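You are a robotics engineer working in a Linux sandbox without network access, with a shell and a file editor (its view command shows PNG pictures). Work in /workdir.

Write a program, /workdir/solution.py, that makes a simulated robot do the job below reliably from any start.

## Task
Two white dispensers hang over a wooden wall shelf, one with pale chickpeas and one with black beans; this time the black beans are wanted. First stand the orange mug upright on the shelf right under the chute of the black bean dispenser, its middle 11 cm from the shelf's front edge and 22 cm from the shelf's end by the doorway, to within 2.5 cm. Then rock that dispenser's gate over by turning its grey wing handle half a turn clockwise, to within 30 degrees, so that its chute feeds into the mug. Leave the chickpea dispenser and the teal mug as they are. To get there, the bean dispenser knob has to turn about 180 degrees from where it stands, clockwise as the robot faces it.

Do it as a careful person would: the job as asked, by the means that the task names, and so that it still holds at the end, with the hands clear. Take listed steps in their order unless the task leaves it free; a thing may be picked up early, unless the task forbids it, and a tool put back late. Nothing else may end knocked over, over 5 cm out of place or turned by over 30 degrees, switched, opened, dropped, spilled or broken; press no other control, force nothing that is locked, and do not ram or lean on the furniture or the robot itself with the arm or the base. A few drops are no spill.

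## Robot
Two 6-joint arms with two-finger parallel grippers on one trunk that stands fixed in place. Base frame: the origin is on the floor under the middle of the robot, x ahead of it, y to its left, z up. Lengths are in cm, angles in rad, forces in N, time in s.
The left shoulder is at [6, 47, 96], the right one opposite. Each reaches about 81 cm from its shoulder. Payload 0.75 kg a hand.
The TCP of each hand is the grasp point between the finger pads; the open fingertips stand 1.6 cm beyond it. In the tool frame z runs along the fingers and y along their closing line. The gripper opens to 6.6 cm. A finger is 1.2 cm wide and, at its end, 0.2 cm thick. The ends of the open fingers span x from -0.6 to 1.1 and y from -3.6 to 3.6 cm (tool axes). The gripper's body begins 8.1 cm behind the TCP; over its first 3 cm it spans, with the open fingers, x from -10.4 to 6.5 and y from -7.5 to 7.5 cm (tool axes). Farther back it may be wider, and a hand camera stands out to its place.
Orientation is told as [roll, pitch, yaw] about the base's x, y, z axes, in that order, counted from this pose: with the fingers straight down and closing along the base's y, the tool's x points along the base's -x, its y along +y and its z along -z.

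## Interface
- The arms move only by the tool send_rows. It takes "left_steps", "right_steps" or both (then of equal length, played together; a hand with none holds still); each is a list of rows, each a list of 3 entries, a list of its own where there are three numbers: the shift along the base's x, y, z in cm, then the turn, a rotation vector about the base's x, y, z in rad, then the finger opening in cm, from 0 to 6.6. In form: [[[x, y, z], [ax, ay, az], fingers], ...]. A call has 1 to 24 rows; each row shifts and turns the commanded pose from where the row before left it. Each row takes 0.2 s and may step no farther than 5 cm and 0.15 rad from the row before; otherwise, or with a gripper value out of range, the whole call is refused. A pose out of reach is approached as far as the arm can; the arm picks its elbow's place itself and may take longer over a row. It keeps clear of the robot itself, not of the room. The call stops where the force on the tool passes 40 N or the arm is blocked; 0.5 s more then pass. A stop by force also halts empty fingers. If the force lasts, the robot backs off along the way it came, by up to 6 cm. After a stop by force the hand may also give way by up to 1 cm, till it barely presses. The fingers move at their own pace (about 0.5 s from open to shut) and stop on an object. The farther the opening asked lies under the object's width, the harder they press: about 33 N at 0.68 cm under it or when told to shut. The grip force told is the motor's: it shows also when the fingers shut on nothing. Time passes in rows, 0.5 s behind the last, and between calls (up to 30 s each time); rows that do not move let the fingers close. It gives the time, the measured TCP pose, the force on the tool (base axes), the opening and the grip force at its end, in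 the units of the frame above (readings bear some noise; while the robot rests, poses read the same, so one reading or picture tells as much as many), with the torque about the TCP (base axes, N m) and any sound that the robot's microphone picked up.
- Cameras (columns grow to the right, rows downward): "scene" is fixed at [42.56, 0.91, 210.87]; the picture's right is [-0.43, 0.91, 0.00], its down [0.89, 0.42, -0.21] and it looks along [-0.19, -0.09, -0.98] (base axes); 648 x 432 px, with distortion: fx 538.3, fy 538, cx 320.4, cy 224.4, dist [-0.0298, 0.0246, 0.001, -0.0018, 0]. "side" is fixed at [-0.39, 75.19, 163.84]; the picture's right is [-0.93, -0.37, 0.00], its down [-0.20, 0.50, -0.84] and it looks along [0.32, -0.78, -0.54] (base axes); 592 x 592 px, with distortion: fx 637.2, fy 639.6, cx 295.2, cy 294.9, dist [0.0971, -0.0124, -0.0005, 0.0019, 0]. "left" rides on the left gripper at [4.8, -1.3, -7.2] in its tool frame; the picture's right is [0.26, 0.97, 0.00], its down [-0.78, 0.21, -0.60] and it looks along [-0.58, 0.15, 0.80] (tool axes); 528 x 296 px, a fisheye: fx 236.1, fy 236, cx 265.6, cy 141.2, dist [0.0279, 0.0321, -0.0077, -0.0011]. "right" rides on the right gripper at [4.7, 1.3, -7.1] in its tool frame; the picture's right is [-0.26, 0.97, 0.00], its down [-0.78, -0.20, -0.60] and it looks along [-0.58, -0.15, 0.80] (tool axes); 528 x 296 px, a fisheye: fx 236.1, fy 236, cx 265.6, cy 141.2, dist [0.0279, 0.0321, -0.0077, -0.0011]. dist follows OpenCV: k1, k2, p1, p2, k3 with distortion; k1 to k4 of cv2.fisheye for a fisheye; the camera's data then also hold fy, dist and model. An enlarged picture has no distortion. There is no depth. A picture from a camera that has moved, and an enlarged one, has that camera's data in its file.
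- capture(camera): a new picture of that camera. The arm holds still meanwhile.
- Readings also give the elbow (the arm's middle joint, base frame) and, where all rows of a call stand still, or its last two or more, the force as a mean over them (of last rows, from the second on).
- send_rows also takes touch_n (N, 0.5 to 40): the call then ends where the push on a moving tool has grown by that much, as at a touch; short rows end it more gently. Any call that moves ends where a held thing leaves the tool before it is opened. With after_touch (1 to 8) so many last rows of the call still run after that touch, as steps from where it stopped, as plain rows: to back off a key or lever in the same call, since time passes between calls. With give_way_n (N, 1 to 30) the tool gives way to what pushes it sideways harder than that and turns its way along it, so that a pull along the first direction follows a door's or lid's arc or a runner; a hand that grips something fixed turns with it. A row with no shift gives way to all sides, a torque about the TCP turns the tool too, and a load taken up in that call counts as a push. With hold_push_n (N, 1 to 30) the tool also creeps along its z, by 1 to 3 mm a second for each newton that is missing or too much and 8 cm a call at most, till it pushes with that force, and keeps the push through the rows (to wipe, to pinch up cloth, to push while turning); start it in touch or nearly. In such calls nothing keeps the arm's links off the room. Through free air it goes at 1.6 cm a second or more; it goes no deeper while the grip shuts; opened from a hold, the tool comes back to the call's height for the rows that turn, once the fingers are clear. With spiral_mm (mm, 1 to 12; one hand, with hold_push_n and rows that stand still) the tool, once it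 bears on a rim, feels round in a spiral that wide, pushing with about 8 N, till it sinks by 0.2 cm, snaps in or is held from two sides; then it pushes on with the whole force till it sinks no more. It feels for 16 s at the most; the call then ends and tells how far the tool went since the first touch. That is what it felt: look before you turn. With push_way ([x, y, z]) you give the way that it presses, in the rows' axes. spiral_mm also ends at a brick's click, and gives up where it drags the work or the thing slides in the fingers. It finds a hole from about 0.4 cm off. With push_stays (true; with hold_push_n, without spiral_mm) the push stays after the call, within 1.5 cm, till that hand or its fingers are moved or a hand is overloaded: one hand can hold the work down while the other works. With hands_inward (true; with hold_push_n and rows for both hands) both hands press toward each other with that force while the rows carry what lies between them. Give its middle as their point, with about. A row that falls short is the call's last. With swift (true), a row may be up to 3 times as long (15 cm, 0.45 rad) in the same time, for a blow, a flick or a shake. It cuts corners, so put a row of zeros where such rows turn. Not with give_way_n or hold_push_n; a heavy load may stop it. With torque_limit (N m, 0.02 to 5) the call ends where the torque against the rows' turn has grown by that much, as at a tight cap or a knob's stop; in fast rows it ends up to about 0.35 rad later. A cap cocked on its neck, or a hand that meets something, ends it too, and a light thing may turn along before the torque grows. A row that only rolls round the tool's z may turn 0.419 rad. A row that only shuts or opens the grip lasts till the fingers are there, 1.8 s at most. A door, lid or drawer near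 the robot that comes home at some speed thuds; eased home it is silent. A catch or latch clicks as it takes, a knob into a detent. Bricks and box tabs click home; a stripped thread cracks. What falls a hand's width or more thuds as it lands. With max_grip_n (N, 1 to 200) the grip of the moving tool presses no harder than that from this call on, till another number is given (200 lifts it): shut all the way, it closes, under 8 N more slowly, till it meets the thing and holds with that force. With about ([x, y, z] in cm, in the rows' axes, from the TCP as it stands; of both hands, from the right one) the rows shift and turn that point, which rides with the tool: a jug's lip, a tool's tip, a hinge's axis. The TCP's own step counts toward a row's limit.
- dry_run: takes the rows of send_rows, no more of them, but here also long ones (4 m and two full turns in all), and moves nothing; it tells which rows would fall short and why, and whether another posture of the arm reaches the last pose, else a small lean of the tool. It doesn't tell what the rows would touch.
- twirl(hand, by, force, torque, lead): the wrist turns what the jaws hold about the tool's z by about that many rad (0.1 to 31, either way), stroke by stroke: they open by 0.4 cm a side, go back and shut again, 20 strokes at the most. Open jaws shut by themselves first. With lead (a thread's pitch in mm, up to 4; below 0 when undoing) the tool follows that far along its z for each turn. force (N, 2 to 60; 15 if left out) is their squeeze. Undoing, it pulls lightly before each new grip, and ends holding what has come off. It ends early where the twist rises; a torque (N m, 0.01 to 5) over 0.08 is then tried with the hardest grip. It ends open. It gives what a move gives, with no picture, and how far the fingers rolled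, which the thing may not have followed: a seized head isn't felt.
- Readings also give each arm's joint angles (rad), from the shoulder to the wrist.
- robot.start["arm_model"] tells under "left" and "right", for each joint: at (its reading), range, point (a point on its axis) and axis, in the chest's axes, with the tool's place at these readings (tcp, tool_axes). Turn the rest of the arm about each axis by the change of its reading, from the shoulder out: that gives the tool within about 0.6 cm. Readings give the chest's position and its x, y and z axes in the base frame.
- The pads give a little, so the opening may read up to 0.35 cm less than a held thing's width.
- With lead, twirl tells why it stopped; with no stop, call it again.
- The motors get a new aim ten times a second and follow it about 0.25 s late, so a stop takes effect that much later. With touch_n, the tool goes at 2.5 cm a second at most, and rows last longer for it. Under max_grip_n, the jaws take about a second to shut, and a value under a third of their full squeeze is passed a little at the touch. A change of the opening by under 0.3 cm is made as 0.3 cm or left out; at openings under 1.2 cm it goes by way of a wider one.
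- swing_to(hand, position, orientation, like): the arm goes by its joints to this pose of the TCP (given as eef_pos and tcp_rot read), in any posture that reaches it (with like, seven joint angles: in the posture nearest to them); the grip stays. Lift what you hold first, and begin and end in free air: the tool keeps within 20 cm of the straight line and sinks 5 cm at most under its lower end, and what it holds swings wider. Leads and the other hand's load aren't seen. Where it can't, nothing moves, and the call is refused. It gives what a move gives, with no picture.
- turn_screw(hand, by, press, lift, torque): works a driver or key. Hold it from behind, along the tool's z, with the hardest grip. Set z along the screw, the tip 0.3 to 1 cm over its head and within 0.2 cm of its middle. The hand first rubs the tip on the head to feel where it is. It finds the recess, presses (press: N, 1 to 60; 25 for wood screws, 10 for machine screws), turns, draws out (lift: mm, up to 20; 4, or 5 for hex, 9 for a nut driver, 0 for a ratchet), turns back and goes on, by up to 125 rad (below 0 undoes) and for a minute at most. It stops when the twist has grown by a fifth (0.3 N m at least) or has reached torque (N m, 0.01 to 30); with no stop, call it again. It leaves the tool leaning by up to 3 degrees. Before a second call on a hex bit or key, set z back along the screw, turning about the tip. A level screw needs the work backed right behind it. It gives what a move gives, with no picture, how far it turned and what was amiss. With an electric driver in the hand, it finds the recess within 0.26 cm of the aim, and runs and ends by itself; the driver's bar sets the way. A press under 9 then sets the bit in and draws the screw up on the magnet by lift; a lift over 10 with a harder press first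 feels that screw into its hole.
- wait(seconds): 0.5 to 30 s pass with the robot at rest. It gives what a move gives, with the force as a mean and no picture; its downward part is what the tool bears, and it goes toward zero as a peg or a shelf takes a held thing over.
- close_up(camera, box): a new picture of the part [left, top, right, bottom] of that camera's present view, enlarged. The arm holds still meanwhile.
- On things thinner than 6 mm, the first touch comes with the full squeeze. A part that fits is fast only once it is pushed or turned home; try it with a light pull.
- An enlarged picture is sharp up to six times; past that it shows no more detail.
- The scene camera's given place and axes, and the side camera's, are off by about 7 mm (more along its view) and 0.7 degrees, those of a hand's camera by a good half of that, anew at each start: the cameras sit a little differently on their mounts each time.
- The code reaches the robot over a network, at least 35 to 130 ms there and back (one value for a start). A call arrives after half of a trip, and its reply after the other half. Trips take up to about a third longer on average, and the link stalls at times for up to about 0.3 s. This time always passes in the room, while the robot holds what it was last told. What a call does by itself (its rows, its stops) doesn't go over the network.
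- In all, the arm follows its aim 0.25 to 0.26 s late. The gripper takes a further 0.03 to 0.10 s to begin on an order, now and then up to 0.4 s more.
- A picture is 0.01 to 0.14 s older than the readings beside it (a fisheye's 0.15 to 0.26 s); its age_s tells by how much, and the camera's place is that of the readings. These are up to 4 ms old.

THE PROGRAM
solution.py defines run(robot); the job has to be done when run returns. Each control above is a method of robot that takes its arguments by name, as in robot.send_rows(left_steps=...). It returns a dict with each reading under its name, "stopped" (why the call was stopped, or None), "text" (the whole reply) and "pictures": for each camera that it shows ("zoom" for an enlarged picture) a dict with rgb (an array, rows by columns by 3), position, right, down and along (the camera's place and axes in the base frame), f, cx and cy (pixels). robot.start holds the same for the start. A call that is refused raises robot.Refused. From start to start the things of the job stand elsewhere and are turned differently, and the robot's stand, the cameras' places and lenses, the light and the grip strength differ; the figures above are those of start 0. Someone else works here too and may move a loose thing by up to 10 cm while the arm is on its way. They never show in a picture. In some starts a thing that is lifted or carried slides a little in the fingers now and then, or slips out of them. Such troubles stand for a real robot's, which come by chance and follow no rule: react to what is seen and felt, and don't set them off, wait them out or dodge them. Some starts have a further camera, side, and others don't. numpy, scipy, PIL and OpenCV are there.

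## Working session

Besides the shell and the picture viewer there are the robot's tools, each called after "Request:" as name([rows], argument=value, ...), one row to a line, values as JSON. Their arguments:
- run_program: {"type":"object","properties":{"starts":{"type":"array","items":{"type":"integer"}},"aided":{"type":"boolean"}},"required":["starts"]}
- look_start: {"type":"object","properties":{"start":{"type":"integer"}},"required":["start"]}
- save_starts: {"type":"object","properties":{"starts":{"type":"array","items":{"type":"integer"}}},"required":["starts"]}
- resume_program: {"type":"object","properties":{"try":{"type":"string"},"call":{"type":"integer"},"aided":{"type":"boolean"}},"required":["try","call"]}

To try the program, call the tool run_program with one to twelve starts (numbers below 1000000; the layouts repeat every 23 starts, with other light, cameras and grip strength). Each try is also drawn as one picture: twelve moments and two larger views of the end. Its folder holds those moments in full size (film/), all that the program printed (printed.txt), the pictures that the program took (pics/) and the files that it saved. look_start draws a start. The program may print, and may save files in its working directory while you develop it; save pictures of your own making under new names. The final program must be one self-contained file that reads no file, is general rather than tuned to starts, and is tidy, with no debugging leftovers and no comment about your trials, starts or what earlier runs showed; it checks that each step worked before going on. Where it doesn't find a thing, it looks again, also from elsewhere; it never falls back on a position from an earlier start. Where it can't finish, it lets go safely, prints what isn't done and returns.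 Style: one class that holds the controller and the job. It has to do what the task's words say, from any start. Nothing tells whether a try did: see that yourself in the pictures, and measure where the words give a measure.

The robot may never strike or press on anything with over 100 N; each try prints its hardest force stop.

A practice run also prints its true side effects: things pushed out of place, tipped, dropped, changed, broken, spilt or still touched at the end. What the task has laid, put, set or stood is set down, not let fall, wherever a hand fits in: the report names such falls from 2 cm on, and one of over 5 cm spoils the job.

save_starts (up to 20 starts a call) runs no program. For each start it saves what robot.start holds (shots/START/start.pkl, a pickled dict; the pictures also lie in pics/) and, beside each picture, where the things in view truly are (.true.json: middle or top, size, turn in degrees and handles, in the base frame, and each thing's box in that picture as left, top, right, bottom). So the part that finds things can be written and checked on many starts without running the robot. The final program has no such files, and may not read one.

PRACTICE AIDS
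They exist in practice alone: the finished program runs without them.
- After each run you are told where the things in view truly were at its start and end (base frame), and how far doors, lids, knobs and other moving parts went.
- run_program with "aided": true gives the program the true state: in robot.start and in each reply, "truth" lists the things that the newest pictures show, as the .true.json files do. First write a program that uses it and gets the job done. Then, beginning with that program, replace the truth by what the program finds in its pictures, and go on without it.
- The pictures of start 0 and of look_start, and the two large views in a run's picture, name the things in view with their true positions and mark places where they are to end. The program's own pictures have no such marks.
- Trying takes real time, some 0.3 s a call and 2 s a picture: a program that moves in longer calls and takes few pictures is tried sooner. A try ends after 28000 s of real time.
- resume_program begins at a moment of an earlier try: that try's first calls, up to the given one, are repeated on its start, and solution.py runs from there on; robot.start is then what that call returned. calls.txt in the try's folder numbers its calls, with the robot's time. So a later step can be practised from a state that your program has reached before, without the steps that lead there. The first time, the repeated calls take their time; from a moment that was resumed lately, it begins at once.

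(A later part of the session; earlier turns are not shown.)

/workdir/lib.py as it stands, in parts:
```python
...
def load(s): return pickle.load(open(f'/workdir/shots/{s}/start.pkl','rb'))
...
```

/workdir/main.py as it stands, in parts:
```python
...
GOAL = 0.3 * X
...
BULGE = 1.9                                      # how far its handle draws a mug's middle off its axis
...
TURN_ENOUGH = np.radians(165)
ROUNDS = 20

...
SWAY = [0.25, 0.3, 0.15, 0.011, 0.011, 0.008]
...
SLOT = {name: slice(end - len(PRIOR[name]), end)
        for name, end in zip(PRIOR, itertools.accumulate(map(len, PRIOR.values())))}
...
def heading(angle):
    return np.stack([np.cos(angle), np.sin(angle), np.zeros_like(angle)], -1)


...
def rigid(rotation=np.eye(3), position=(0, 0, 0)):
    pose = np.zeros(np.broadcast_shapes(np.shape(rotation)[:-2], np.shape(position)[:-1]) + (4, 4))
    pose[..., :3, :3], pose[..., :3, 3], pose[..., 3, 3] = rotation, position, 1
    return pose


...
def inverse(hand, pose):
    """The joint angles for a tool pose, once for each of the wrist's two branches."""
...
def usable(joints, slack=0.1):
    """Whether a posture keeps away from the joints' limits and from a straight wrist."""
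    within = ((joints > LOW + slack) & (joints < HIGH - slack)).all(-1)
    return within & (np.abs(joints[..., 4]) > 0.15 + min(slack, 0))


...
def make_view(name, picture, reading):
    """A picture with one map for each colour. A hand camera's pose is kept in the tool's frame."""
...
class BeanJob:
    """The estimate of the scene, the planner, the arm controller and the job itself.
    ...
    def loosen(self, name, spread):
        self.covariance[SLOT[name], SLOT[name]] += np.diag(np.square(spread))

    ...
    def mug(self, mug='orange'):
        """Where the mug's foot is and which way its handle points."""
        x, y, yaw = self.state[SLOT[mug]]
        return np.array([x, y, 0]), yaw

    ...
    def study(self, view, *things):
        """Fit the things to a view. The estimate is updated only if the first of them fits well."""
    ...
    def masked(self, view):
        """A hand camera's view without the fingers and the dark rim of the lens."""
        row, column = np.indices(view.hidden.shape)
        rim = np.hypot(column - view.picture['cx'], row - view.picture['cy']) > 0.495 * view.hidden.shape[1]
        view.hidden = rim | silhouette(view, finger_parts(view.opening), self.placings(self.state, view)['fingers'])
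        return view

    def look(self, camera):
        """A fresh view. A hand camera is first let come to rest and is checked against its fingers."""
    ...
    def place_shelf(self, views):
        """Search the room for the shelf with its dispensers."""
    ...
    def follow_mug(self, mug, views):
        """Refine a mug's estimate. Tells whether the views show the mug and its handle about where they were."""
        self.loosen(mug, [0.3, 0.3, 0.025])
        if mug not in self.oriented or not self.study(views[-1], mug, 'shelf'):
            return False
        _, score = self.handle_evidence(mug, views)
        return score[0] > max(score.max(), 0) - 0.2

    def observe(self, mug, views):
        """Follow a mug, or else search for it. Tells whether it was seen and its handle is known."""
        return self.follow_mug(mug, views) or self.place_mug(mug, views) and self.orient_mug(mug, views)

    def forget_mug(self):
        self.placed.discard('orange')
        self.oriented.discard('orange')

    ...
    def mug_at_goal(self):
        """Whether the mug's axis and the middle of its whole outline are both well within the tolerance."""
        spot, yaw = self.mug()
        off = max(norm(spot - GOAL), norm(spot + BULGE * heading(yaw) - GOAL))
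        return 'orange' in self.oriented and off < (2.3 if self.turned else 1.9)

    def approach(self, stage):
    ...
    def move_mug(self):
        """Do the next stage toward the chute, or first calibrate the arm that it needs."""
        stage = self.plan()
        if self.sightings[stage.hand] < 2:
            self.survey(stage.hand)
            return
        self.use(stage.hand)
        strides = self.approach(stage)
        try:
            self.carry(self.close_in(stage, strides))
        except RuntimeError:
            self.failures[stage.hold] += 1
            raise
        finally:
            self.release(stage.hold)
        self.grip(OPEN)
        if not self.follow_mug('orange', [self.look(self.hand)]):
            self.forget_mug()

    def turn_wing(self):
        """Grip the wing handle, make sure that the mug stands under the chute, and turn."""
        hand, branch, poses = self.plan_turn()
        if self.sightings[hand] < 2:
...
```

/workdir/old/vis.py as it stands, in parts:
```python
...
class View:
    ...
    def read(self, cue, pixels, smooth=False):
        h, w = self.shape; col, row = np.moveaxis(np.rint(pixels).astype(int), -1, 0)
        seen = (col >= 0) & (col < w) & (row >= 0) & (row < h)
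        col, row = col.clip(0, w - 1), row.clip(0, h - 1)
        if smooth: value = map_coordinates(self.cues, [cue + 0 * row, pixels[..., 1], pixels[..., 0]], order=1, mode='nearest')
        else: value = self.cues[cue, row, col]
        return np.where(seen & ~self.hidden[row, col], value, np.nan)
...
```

```bash
cd /workdir && cat > t25.py <<'E'
import pickle,json,glob,sys,types,numpy as np,cv2
from main import *
np.set_printoptions(precision=2,suppress=True)
st=pickle.load(open('shots/322/start.pkl','rb'))
b=BeanJob(types.SimpleNamespace(start=st))
def pic(f):
    p=json.load(open(f[:-4]+'.json'));p['rgb']=cv2.imread(f)[:,:,::-1].copy();return p
D='runs/031_start322/pics/'
print(b.place_shelf([make_view(c,pic(D+f),st) for c,f in (('scene','001_scene.png'),('side','002_side.png'))]),b.state[SLOT['shelf']])
for f in sorted(glob.glob(D+'*_right.png')):
    n=int(f[-13:-10])
    if n<119: continue
    p=pic(f);cam=rigid(Rotation.from_matrix(np.array([p[k] for k in('right','down','along')]).T).as_matrix(),p['position'])
    tool=cam@inv(b.lens['right'].pose);q=inverse('right',tool);q=q[0] if usable(q[0],-.1) else q[1]
    w=6.6 if n<184 or n in(230,235,280,286,331,336,379,385) or n>=428 else 2.6
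    r={'right_joint angles':np.insert(q,2,0),'right_grip_width':w}
    v=make_view('right',p,r);b.loosen('right_sway',.6*np.array(SWAY));b.study(v,'fingers');b.masked(v)
    if n<184 or n>428: b.study(v,'shelf')
    b.loosen('orange',[.5,.5,.05]);ok=b.observe('orange',[v]);s,y=b.mug()
    b.hand='right';t=b.tool(q)
    print(n,ok,s[:2],round(np.degrees(y)),f'axis {norm(s-GOAL):.2f} mid {norm(s+BULGE*heading(y)-GOAL):.2f}',t[:3,3],t[:3,2])
E
sleep 20; python t25.py
```

```text
True [ 49.19 -15.43  96.2    0.  ]
119 True [-0.97 -0.95] 103 axis 1.59 mid 1.91 [-17.07  -0.98  22.01] [ 0.97  0.24 -0.02]
125 True [-0.95 -1.04] 103 axis 1.63 mid 1.87 [-14.2   -3.99  26.09] [ 0.94  0.27 -0.22]
130 True [-1.   -0.95] 102 axis 1.61 mid 1.93 [-13.69   0.06  20.17] [ 1.    0.   -0.01]
136 True [-1.01 -1.02] 102 axis 1.66 mid 1.91 [-10.61   0.01  20.47] [1. 0. 0.]
140 True [-1.13 -1.05] 101 axis 1.77 mid 1.97 [-7.59  0.01 20.49] [ 1. -0.  0.]
151 True [ 1.94 -2.19] 98 axis 2.73 mid 1.41 [-13.16 -10.44  25.51] [ 0.73  0.67 -0.17]
156 True [-1.02 -0.95] 102 axis 1.62 mid 1.95 [-13.66  -0.04  19.95] [ 1.    0.01 -0.  ]
162 True [-1.04 -0.95] 102 axis 1.64 mid 1.96 [-10.67  -0.12  20.43] [1. 0. 0.]
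166 True [-1.13 -1.  ] 101 axis 1.75 mid 1.99 [-7.62  0.02 20.57] [1. 0. 0.]
177 True [-0.98 -0.97] 100 axis 1.61 mid 1.85 [-19.11 -12.48  26.48] [ 0.64  0.76 -0.1 ]
183 True [-0.94 -0.75] 102 axis 1.44 mid 1.98 [-12.33   9.8   12.12] [ 0.94 -0.34 -0.1 ]
188 True [-0.98 -0.86] 101 axis 1.54 mid 1.94 [-11.06   9.04  10.65] [ 0.93 -0.33 -0.16]
191 True [-0.97 -0.94] 101 axis 1.58 mid 1.89 [-9.59  8.51  9.37] [ 0.92 -0.33 -0.23]
194 True [-1.03 -1.03] 100 axis 1.68 mid 1.86 [-8.27  7.96  7.51] [ 0.9  -0.32 -0.29]
198 True [-1.04 -1.12] 100 axis 1.75 mid 1.83 [-6.54  7.81  6.49] [ 0.89 -0.32 -0.34]
202 True [-1.15 -1.18] 99 axis 1.87 mid 1.90 [-4.71  6.9   5.15] [ 0.88 -0.33 -0.34]
230 True [-1.95 -1.59] 98 axis 2.76 mid 2.54 [-8.64  6.11  6.69] [ 0.94 -0.09 -0.34]
235 True [-1.96 -1.49] 101 axis 2.71 mid 2.64 [-13.44   9.95  10.18] [ 0.92 -0.37 -0.1 ]
239 True [-1.83 -1.64] 100 axis 2.69 mid 2.47 [-12.04   9.07   9.37] [ 0.92 -0.37 -0.15]
243 True [-1.86 -1.71] 100 axis 2.75 mid 2.49 [-10.46   8.32   8.36] [ 0.91 -0.36 -0.22]
246 True [-1.81 -1.86] 99 axis 2.81 mid 2.39 [-8.84  7.54  7.38] [ 0.89 -0.34 -0.29]
249 True [-1.86 -1.96] 98 axis 2.92 mid 2.44 [-7.36  7.02  6.35] [ 0.87 -0.34 -0.34]
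253 True [-1.99 -2.03] 98 axis 3.06 mid 2.57 [-5.19  6.2   5.69] [ 0.88 -0.34 -0.33]
280 True [-1.59 -1.48] 98 axis 2.40 mid 2.21 [-8.37  6.21  6.65] [ 0.93 -0.11 -0.35]
286 True [-1.69 -1.02] 101 axis 2.23 mid 2.48 [-12.73  10.3   11.9 ] [ 0.93 -0.37 -0.09]
290 True [-1.68 -1.12] 101 axis 2.28 mid 2.47 [-11.33   9.47  10.73] [ 0.92 -0.37 -0.15]
293 True [-1.6  -1.26] 101 axis 2.28 mid 2.33 [-10.04   8.66   9.3 ] [ 0.91 -0.35 -0.22]
296 True [-1.68 -1.4 ] 99 axis 2.43 mid 2.33 [-8.67  7.8   7.87] [ 0.9  -0.33 -0.29]
299 True [-1.7  -1.48] 98 axis 2.49 mid 2.31 [-7.19  7.49  6.35] [ 0.88 -0.34 -0.35]
304 True [-1.8  -1.56] 98 axis 2.62 mid 2.39 [-5.03  6.75  5.44] [ 0.87 -0.35 -0.34]
331 True [-2.04 -1.75] 98 axis 2.92 mid 2.60 [-8.39  6.18  6.47] [ 0.93 -0.11 -0.34]
336 True [-2.   -1.44] 100 axis 2.71 mid 2.65 [-13.61  10.26  10.14] [ 0.92 -0.37 -0.1 ]
340 True [-1.91 -1.52] 100 axis 2.68 mid 2.55 [-11.87   9.31   9.44] [ 0.92 -0.37 -0.16]
343 True [-1.96 -1.68] 99 axis 2.81 mid 2.56 [-10.3    8.45   8.37] [ 0.9  -0.36 -0.22]
346 True [-1.94 -1.85] 98 axis 2.91 mid 2.50 [-8.88  7.61  7.54] [ 0.89 -0.36 -0.29]
350 True [-1.98 -1.99] 98 axis 3.02 mid 2.53 [-7.2   7.07  6.1 ] [ 0.87 -0.35 -0.34]
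354 True [-2.1  -2.12] 98 axis 3.20 mid 2.66 [-5.28  6.18  5.45] [ 0.87 -0.37 -0.33]
379 True [-1.54 -1.61] 99 axis 2.44 mid 2.14 [-8.22  6.27  6.78] [ 0.93 -0.11 -0.35]
385 True [-1.54 -1.03] 101 axis 2.11 mid 2.35 [-12.7   10.19  11.98] [ 0.93 -0.35 -0.1 ]
389 True [-1.54 -1.17] 101 axis 2.18 mid 2.32 [-11.18   9.27  10.56] [ 0.92 -0.37 -0.15]
392 True [-1.55 -1.26] 100 axis 2.24 mid 2.27 [-9.89  8.39  9.15] [ 0.91 -0.35 -0.22]
395 True [-1.55 -1.4 ] 99 axis 2.32 mid 2.20 [-8.52  7.81  8.02] [ 0.9  -0.34 -0.29]
398 True [-1.6  -1.49] 98 axis 2.41 mid 2.21 [-7.    7.49  6.01] [ 0.88 -0.34 -0.35]
402 True [-1.7  -1.58] 98 axis 2.55 mid 2.30 [-4.92  6.64  5.61] [ 0.87 -0.35 -0.34]
428 True [-1.14 -1.72] 98 axis 2.25 mid 1.72 [-8.33  6.17  6.61] [ 0.93 -0.1  -0.34]
433 True [ 0.39 -0.67] 113 axis 0.68 mid 1.26 [-13.55   0.95  18.99] [ 1.   -0.02 -0.01]
438 True [ 0.56 -0.73] 116 axis 0.78 mid 1.13 [-10.56   0.    20.76] [ 1.   -0.01  0.01]
442 True [ 0.41 -0.7 ] 114 axis 0.71 mid 1.23 [-7.66  0.04 20.62] [ 1.   -0.01 -0.  ]
460 True [ 0.55 -0.64] 115 axis 0.69 mid 1.21 [-16.84  -3.65  20.78] [0.97 0.26 0.06]
```

```bash
cd /workdir && python - <<'E'
s=open('main.py').read()
def rep(a,b):
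    global s
    assert s.count(a)==1,a
    s=s.replace(a,b)
rep('''        """Whether the mug's axis and the middle of its whole outline are both well within the tolerance."""
        spot, yaw = self.mug()
        off = max(norm(spot - GOAL), norm(spot + BULGE * heading(yaw) - GOAL))
        return 'orange' in self.oriented and off < (2.3 if self.turned else 1.9)
''','''        """Whether the mug's mouth is under the chute and the middle of its whole outline is within the tolerance."""
        spot, yaw = self.mug()
        off = max(norm(spot - GOAL) + 0.2, norm(spot + BULGE * heading(yaw) - GOAL))
        return 'orange' in self.oriented and off < (2.4 if self.turned else 2.1)
''')
rep('''        """Do the next stage toward the chute, or first calibrate the arm that it needs."""
''','''        """Do the next stage toward the chute, once its arm is calibrated. A hold that misplaces the mug costs more."""
''')
rep('''        if not self.follow_mug('orange', [self.look(self.hand)]):
            self.forget_mug()

    def turn_wing''','''        if not self.follow_mug('orange', [self.look(self.hand)]):
            self.forget_mug()
        if 'orange' not in self.placed or norm(self.mug()[0][:2] - stage.end[:2]) > 1.2:
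            self.failures[stage.hold] += 1

    def turn_wing''')
rep('ROUNDS = 20','ROUNDS = 25')
open('main.py','w').write(s)
E
awk 'length>120' main.py; cp main.py solution.py; python -c "import solution" && md5sum solution.py
```

```text
abfd451233f50167b80f4032a84799a2  solution.py
```

Request:
run_program(starts=[414,415,416,417,418,419,420,421,422,423,424,425])

```text
start 414: the program ran to its end; ended at 205 s after 113 calls; force stops 0; side effects: none; picture: runs/034_start414/film.png
truly, at the start (base frame, cm): orange beaker middle [41.6, -2.2, 100.3], turned 90.0 degrees; dispenser shelf top [47.4, -1.0, 96.0], turned 90.0 degrees; bean dispenser knob middle [43.2, -15.0, 116.5], turned to 0.0 degrees (shut 0.0, open 360.0); teal beaker middle [49.6, 23.4, 100.3], turned -70.0 degrees; chickpea dispenser knob middle [43.2, 15.0, 116.5], turned to 0.0 degrees (shut 0.0, open 360.0); open bag of peanuts middle [31.0, 75.6, 85.7], turned 0.0 degrees; open bag of peanuts middle [18.0, 75.6, 85.7], turned 0.0 degrees
truly, at the end (base frame, cm): orange beaker middle [48.7, -13.7, 100.3], turned 122.0 degrees; dispenser shelf top [47.4, -1.0, 96.0], turned 90.0 degrees; bean dispenser knob middle [43.2, -15.0, 116.5], turned to 179.2 degrees (shut 0.0, open 360.0); teal beaker middle [49.6, 23.4, 100.3], turned -70.0 degrees; chickpea dispenser knob middle [43.2, 15.0, 116.5], turned to 0.0 degrees (shut 0.0, open 360.0); open bag of peanuts middle [31.0, 75.6, 85.7], turned 0.0 degrees; open bag of peanuts middle [18.0, 75.6, 85.7], turned 0.0 degrees
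truly, parts that move: bean dispenser knob turns from 0 (shut) to 360 (open) degrees: 0 at the start, 0 to 179.2 on the way, 179.2 at the end; chickpea dispenser knob turns from 0 (shut) to 360 (open) degrees: 0 at the start, 0 to 0 on the way, 0 at the end; top left odds drawer slides from 0 (shut) to 188 (open) mm: 0 at the start, 0 to 0 on the way, 0 at the end; top right odds drawer slides from 0 (shut) to 188 (open) mm: 0 at the start, 0 to 0 on the way, 0 at the end

start 415: the program ran to its end; ended at 256 s after 143 calls; force stops 0; side effects: none; picture: runs/034_start415/film.png
truly, at the start (base frame, cm): orange beaker middle [48.7, 6.5, 100.3], turned 90.0 degrees; dispenser shelf top [52.4, 4.0, 96.0], turned 90.0 degrees; bean dispenser knob middle [48.2, -10.0, 116.5], turned to 0.0 degrees (shut 0.0, open 360.0); chickpea dispenser knob middle [48.2, 20.0, 116.5], turned to 0.0 degrees (shut 0.0, open 360.0); teal beaker middle [54.6, 22.8, 100.3], turned -70.0 degrees; open bag of peanuts middle [36.0, 80.6, 85.7], turned 0.0 degrees; open bag of peanuts middle [23.0, 80.6, 85.7], turned 0.0 degrees
truly, at the end (base frame, cm): orange beaker middle [53.1, -8.6, 100.3], turned 104.0 degrees; dispenser shelf top [52.4, 4.0, 96.0], turned 90.0 degrees; bean dispenser knob middle [48.2, -10.0, 116.5], turned to 179.3 degrees (shut 0.0, open 360.0); chickpea dispenser knob middle [48.2, 20.0, 116.5], turned to 0.0 degrees (shut 0.0, open 360.0); teal beaker middle [54.6, 22.8, 100.3], turned -70.0 degrees; open bag of peanuts middle [36.0, 80.6, 85.7], turned 0.0 degrees; open bag of peanuts middle [23.0, 80.6, 85.7], turned 0.0 degrees
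truly, parts that move: bean dispenser knob turns from 0 (shut) to 360 (open) degrees: 0 at the start, 0 to 179.3 on the way, 179.3 at the end; chickpea dispenser knob turns from 0 (shut) to 360 (open) degrees: 0 at the start, 0 to 0 on the way, 0 at the end; top left odds drawer slides from 0 (shut) to 188 (open) mm: 0 at the start, 0 to 0 on the way, 0 at the end; top right odds drawer slides from 0 (shut) to 188 (open) mm: 0 at the start, 0 to 0 on the way, 0 at the end
Looking again: there is no way to carry the mug.

start 416: the program ran to its end; ended at 182 s after 102 calls; force stops 0; side effects: none; picture: runs/034_start416/film.png
truly, at the start (base frame, cm): orange beaker middle [46.5, 25.9, 100.3], turned 90.0 degrees; dispenser shelf top [47.4, 19.0, 96.0], turned 90.0 degrees; bean dispenser knob middle [43.2, 5.0, 116.5], turned to 0.0 degrees (shut 0.0, open 360.0); chickpea dispenser knob middle [43.2, 35.0, 116.5], turned to 0.0 degrees (shut 0.0, open 360.0); teal beaker middle [49.6, 46.2, 100.3], turned -70.0 degrees
truly, at the end (base frame, cm): orange beaker middle [49.3, 6.2, 100.3], turned 106.0 degrees; dispenser shelf top [47.4, 19.0, 96.0], turned 90.0 degrees; bean dispenser knob middle [43.2, 5.0, 116.5], turned to 179.3 degrees (shut 0.0, open 360.0); chickpea dispenser knob middle [43.2, 35.0, 116.5], turned to 0.0 degrees (shut 0.0, open 360.0); teal beaker middle [49.6, 46.2, 100.3], turned -70.0 degrees
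truly, parts that move: bean dispenser knob turns from 0 (shut) to 360 (open) degrees: 0 at the start, 0 to 179.3 on the way, 179.3 at the end; chickpea dispenser knob turns from 0 (shut) to 360 (open) degrees: 0 at the start, 0 to 0 on the way, 0 at the end; top left odds drawer slides from 0 (shut) to 188 (open) mm: 0 at the start, 0 to 0 on the way, 0 at the end; top right odds drawer slides from 0 (shut) to 188 (open) mm: 0 at the start, 0 to 0 on the way, 0 at the end

start 417: the program ran to its end; ended at 184 s after 106 calls; force stops 0; side effects: none; picture: runs/034_start417/film.png
truly, at the start (base frame, cm): orange beaker middle [52.4, -1.1, 100.3], turned 90.0 degrees; dispenser shelf top [52.4, 4.0, 96.0], turned 90.0 degrees; bean dispenser knob middle [48.2, -10.0, 116.5], turned to 0.0 degrees (shut 0.0, open 360.0); chickpea dispenser knob middle [48.2, 20.0, 116.5], turned to 0.0 degrees (shut 0.0, open 360.0); teal beaker middle [58.4, 18.3, 100.3], turned -70.0 degrees; open bag of peanuts middle [36.0, 80.6, 85.7], turned 0.0 degrees; open bag of peanuts middle [23.0, 80.6, 85.7], turned 0.0 degrees
truly, at the end (base frame, cm): orange beaker middle [54.4, -8.8, 100.3], turned 81.0 degrees; dispenser shelf top [52.4, 4.0, 96.0], turned 90.0 degrees; bean dispenser knob middle [48.2, -10.0, 116.5], turned to 179.0 degrees (shut 0.0, open 360.0); chickpea dispenser knob middle [48.2, 20.0, 116.5], turned to 0.0 degrees (shut 0.0, open 360.0); teal beaker middle [58.4, 18.3, 100.3], turned -70.0 degrees; open bag of peanuts middle [36.0, 80.6, 85.7], turned 0.0 degrees
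truly, parts that move: bean dispenser knob turns from 0 (shut) to 360 (open) degrees: 0 at the start, 0 to 179 on the way, 179 at the end; chickpea dispenser knob turns from 0 (shut) to 360 (open) degrees: 0 at the start, 0 to 0 on the way, 0 at the end; top left odds drawer slides from 0 (shut) to 188 (open) mm: 0 at the start, 0 to 0 on the way, 0 at the end; top right odds drawer slides from 0 (shut) to 188 (open) mm: 0 at the start, 0 to 0 on the way, 0 at the end

start 418: the program ran to its end; ended at 184 s after 106 calls; force stops 0; side effects: none; picture: runs/034_start418/film.png
truly, at the start (base frame, cm): orange beaker middle [48.6, 14.2, 100.3], turned 90.0 degrees; dispenser shelf top [52.4, 9.0, 96.0], turned 90.0 degrees; bean dispenser knob middle [48.2, -5.0, 116.5], turned to 0.0 degrees (shut 0.0, open 360.0); chickpea dispenser knob middle [48.2, 25.0, 116.5], turned to 0.0 degrees (shut 0.0, open 360.0); teal beaker middle [54.6, 34.1, 100.3], turned -70.0 degrees
truly, at the end (base frame, cm): orange beaker middle [53.9, -3.8, 100.3], turned 102.0 degrees; dispenser shelf top [52.4, 9.0, 96.0], turned 90.0 degrees; bean dispenser knob middle [48.2, -5.0, 116.5], turned to 179.5 degrees (shut 0.0, open 360.0); chickpea dispenser knob middle [48.2, 25.0, 116.5], turned to 0.0 degrees (shut 0.0, open 360.0); teal beaker middle [54.6, 34.1, 100.3], turned -70.0 degrees
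truly, parts that move: bean dispenser knob turns from 0 (shut) to 360 (open) degrees: 0 at the start, 0 to 179.5 on the way, 179.5 at the end; chickpea dispenser knob turns from 0 (shut) to 360 (open) degrees: 0 at the start, 0 to 0 on the way, 0 at the end; top left odds drawer slides from 0 (shut) to 188 (open) mm: 0 at the start, 0 to 0 on the way, 0 at the end; top right odds drawer slides from 0 (shut) to 188 (open) mm: 0 at the start, 0 to 0 on the way, 0 at the end

start 419: the program ran to its end; ended at 202 s after 113 calls; force stops 0; side effects: none; picture: runs/034_start419/film.png
truly, at the start (base frame, cm): orange beaker middle [48.0, 24.0, 100.3], turned 90.0 degrees; dispenser shelf top [47.4, 19.0, 96.0], turned 90.0 degrees; bean dispenser knob middle [43.2, 5.0, 116.5], turned to 0.0 degrees (shut 0.0, open 360.0); chickpea dispenser knob middle [43.2, 35.0, 116.5], turned to 0.0 degrees (shut 0.0, open 360.0); teal beaker middle [49.6, 41.3, 100.3], turned -70.0 degrees
truly, at the end (base frame, cm): orange beaker middle [48.9, 6.0, 100.3], turned 106.0 degrees; dispenser shelf top [47.4, 19.0, 96.0], turned 90.0 degrees; bean dispenser knob middle [43.2, 5.0, 116.5], turned to 179.6 degrees (shut 0.0, open 360.0); chickpea dispenser knob middle [43.2, 35.0, 116.5], turned to 0.0 degrees (shut 0.0, open 360.0); teal beaker middle [49.6, 41.3, 100.3], turned -70.0 degrees
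truly, parts that move: bean dispenser knob turns from 0 (shut) to 360 (open) degrees: 0 at the start, 0 to 179.6 on the way, 179.6 at the end; chickpea dispenser knob turns from 0 (shut) to 360 (open) degrees: 0 at the start, 0 to 0 on the way, 0 at the end; top left odds drawer slides from 0 (shut) to 188 (open) mm: 0 at the start, 0 to 0 on the way, 0 at the end; top right odds drawer slides from 0 (shut) to 188 (open) mm: 0 at the start, 0 to 0 on the way, 0 at the end
Looking again: the mug is not where it was.

start 420: the program ran to its end; ended at 192 s after 100 calls; force stops 0; side effects: none; picture: runs/034_start420/film.png
truly, at the start (base frame, cm): orange beaker middle [53.0, 20.3, 100.3], turned 90.0 degrees; dispenser shelf top [52.4, 14.0, 96.0], turned 90.0 degrees; bean dispenser knob middle [48.2, 0.0, 116.5], turned to 0.0 degrees (shut 0.0, open 360.0); chickpea dispenser knob middle [48.2, 30.0, 116.5], turned to 0.0 degrees (shut 0.0, open 360.0); teal beaker middle [54.6, 39.7, 100.3], turned -70.0 degrees
truly, at the end (base frame, cm): orange beaker middle [53.9, 0.8, 100.3], turned 107.0 degrees; dispenser shelf top [52.4, 14.0, 96.0], turned 90.0 degrees; bean dispenser knob middle [48.2, 0.0, 116.5], turned to 180.0 degrees (shut 0.0, open 360.0); chickpea dispenser knob middle [48.2, 30.0, 116.5], turned to 0.0 degrees (shut 0.0, open 360.0); teal beaker middle [54.6, 39.7, 100.3], turned -70.0 degrees
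truly, parts that move: bean dispenser knob turns from 0 (shut) to 360 (open) degrees: 0 at the start, 0 to 180 on the way, 180 at the end; chickpea dispenser knob turns from 0 (shut) to 360 (open) degrees: 0 at the start, 0 to 0 on the way, 0 at the end; top right odds drawer slides from 0 (shut) to 188 (open) mm: 0 at the start, 0 to 0 on the way, 0 at the end; top left odds drawer slides from 0 (shut) to 188 (open) mm: 0 at the start, 0 to 0 on the way, 0 at the end

start 421: the program ran to its end; ended at 300 s after 170 calls; force stops 0; side effects: none; picture: runs/034_start421/film.png
truly, at the start (base frame, cm): orange beaker middle [55.0, 2.0, 100.3], turned 90.0 degrees; dispenser shelf top [52.4, -1.0, 96.0], turned 90.0 degrees; bean dispenser knob middle [48.2, -15.0, 116.5], turned to 0.0 degrees (shut 0.0, open 360.0); chickpea dispenser knob middle [48.2, 15.0, 116.5], turned to 0.0 degrees (shut 0.0, open 360.0); teal beaker middle [54.6, 19.7, 100.3], turned -70.0 degrees; open bag of peanuts middle [36.0, 75.6, 85.7], turned 0.0 degrees; open bag of peanuts middle [23.0, 75.6, 85.7], turned 0.0 degrees; open bag of peanuts middle [10.0, 75.6, 85.7], turned 0.0 degrees
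truly, at the end (base frame, cm): orange beaker middle [54.2, -13.6, 100.3], turned 86.0 degrees; dispenser shelf top [52.4, -1.0, 96.0], turned 90.0 degrees; bean dispenser knob middle [48.2, -15.0, 116.5], turned to 179.1 degrees (shut 0.0, open 360.0); chickpea dispenser knob middle [48.2, 15.0, 116.5], turned to 0.0 degrees (shut 0.0, open 360.0); teal beaker middle [54.6, 19.7, 100.3], turned -70.0 degrees; open bag of peanuts middle [36.0, 75.6, 85.7], turned 0.0 degrees; open bag of peanuts middle [23.0, 75.6, 85.7], turned 0.0 degrees; open bag of peanuts middle [10.0, 75.6, 85.7], turned 0.0 degrees
truly, parts that move: bean dispenser knob turns from 0 (shut) to 360 (open) degrees: 0 at the start, 0 to 179.1 on the way, 179.1 at the end; chickpea dispenser knob turns from 0 (shut) to 360 (open) degrees: 0 at the start, 0 to 0 on the way, 0 at the end; top left odds drawer slides from 0 (shut) to 188 (open) mm: 0 at the start, 0 to 0 on the way, 0 at the end; top right odds drawer slides from 0 (shut) to 188 (open) mm: 0 at the start, 0 to 0 on the way, 0 at the end
Looking again: the mug is not where it was.

start 422: the program ran to its end; ended at 195 s after 107 calls; force stops 0; side effects: none; picture: runs/034_start422/film.png
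truly, at the start (base frame, cm): orange beaker middle [42.0, 3.2, 100.3], turned 90.0 degrees; dispenser shelf top [47.4, -1.0, 96.0], turned 90.0 degrees; bean dispenser knob middle [43.2, -15.0, 116.5], turned to 0.0 degrees (shut 0.0, open 360.0); chickpea dispenser knob middle [43.2, 15.0, 116.5], turned to 0.0 degrees (shut 0.0, open 360.0); teal beaker middle [49.6, 21.4, 100.3], turned -70.0 degrees; open bag of peanuts middle [31.0, 75.6, 85.7], turned 0.0 degrees; open bag of peanuts middle [18.0, 75.6, 85.7], turned 0.0 degrees
truly, at the end (base frame, cm): orange beaker middle [49.4, -13.9, 100.3], turned 63.0 degrees; dispenser shelf top [47.4, -1.0, 96.0], turned 90.0 degrees; bean dispenser knob middle [43.2, -15.0, 116.5], turned to 179.3 degrees (shut 0.0, open 360.0); chickpea dispenser knob middle [43.2, 15.0, 116.5], turned to 0.0 degrees (shut 0.0, open 360.0); teal beaker middle [49.6, 21.4, 100.3], turned -70.0 degrees; open bag of peanuts middle [31.0, 75.6, 85.7], turned 0.0 degrees; open bag of peanuts middle [18.0, 75.6, 85.7], turned 0.0 degrees
truly, parts that move: bean dispenser knob turns from 0 (shut) to 360 (open) degrees: 0 at the start, 0 to 179.3 on the way, 179.3 at the end; chickpea dispenser knob turns from 0 (shut) to 360 (open) degrees: 0 at the start, 0 to 0 on the way, 0 at the end; top left odds drawer slides from 0 (shut) to 188 (open) mm: 0 at the start, 0 to 0 on the way, 0 at the end; top right odds drawer slides from 0 (shut) to 188 (open) mm: 0 at the start, 0 to 0 on the way, 0 at the end

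start 423: the program ran to its end; ended at 276 s after 164 calls; force stops 0; side effects: none; picture: runs/034_start423/film.png
truly, at the start (base frame, cm): orange beaker middle [42.3, 12.3, 100.3], turned 90.0 degrees; dispenser shelf top [47.4, 9.0, 96.0], turned 90.0 degrees; bean dispenser knob middle [43.2, -5.0, 116.5], turned to 0.0 degrees (shut 0.0, open 360.0); chickpea dispenser knob middle [43.2, 25.0, 116.5], turned to 0.0 degrees (shut 0.0, open 360.0); teal beaker middle [49.6, 37.1, 100.3], turned -70.0 degrees
truly, at the end (base frame, cm): orange beaker middle [48.9, -4.3, 100.3], turned 119.0 degrees; dispenser shelf top [47.4, 9.0, 96.0], turned 90.0 degrees; bean dispenser knob middle [43.2, -5.0, 116.5], turned to 179.4 degrees (shut 0.0, open 360.0); chickpea dispenser knob middle [43.2, 25.0, 116.5], turned to 0.0 degrees (shut 0.0, open 360.0); teal beaker middle [49.6, 37.1, 100.3], turned -70.0 degrees
truly, parts that move: bean dispenser knob turns from 0 (shut) to 360 (open) degrees: 0 at the start, 0 to 179.4 on the way, 179.4 at the end; chickpea dispenser knob turns from 0 (shut) to 360 (open) degrees: 0 at the start, 0 to 0 on the way, 0 at the end; top left odds drawer slides from 0 (shut) to 188 (open) mm: 0 at the start, 0 to 0 on the way, 0 at the end; top right odds drawer slides from 0 (shut) to 188 (open) mm: 0 at the start, 0 to 0 on the way, 0 at the end

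start 424: the program ran to its end; ended at 198 s after 113 calls; force stops 0; side effects: none; picture: runs/034_start424/film.png
truly, at the start (base frame, cm): orange beaker middle [57.9, 3.3, 100.3], turned 90.0 degrees; dispenser shelf top [52.4, 9.0, 96.0], turned 90.0 degrees; bean dispenser knob middle [48.2, -5.0, 116.5], turned to 0.0 degrees (shut 0.0, open 360.0); chickpea dispenser knob middle [48.2, 25.0, 116.5], turned to 0.0 degrees (shut 0.0, open 360.0); teal beaker middle [51.5, 23.3, 100.3], turned -70.0 degrees
truly, at the end (base frame, cm): orange beaker middle [55.1, -4.2, 100.3], turned 52.0 degrees; dispenser shelf top [52.4, 9.0, 96.0], turned 90.0 degrees; bean dispenser knob middle [48.2, -5.0, 116.5], turned to 178.7 degrees (shut 0.0, open 360.0); chickpea dispenser knob middle [48.2, 25.0, 116.5], turned to 0.0 degrees (shut 0.0, open 360.0); teal beaker middle [51.5, 23.3, 100.3], turned -70.0 degrees
truly, parts that move: bean dispenser knob turns from 0 (shut) to 360 (open) degrees: 0 at the start, -0.3 to 178.7 on the way, 178.7 at the end; chickpea dispenser knob turns from 0 (shut) to 360 (open) degrees: 0 at the start, 0 to 0 on the way, 0 at the end; top left odds drawer slides from 0 (shut) to 188 (open) mm: 0 at the start, 0 to 0 on the way, 0 at the end; top right odds drawer slides from 0 (shut) to 188 (open) mm: 0 at the start, 0 to 0 on the way, 0 at the end

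start 425: the program ran to its end; ended at 174 s after 93 calls; force stops 0; side effects: none; picture: runs/034_start425/film.png
truly, at the start (base frame, cm): orange beaker middle [57.2, -1.2, 100.3], turned 45.0 degrees; dispenser shelf top [68.2, 1.1, 96.0], turned 45.0 degrees; bean dispenser knob middle [55.3, -5.8, 116.5], turned to 0.0 degrees (shut 0.0, open 360.0)
truly, at the end (base frame, cm): orange beaker middle [59.4, -9.2, 100.3], turned 76.0 degrees; dispenser shelf top [68.2, 1.1, 96.0], turned 45.0 degrees; bean dispenser knob middle [55.3, -5.8, 116.5], turned to 179.1 degrees (shut 0.0, open 360.0)
truly, parts that move: bean dispenser knob turns from 0 (shut) to 360 (open) degrees: 0 at the start, -0.3 to 179.1 on the way, 179.1 at the end; chickpea dispenser knob turns from 0 (shut) to 360 (open) degrees: 0 at the start, 0 to 0 on the way, 0 at the end; top right odds drawer slides from 0 (shut) to 188 (open) mm: 0 at the start, 0 to 0 on the way, 0 at the end; top left odds drawer slides from 0 (shut) to 188 (open) mm: 0 at the start, 0 to 0 on the way, 0 at the end
```

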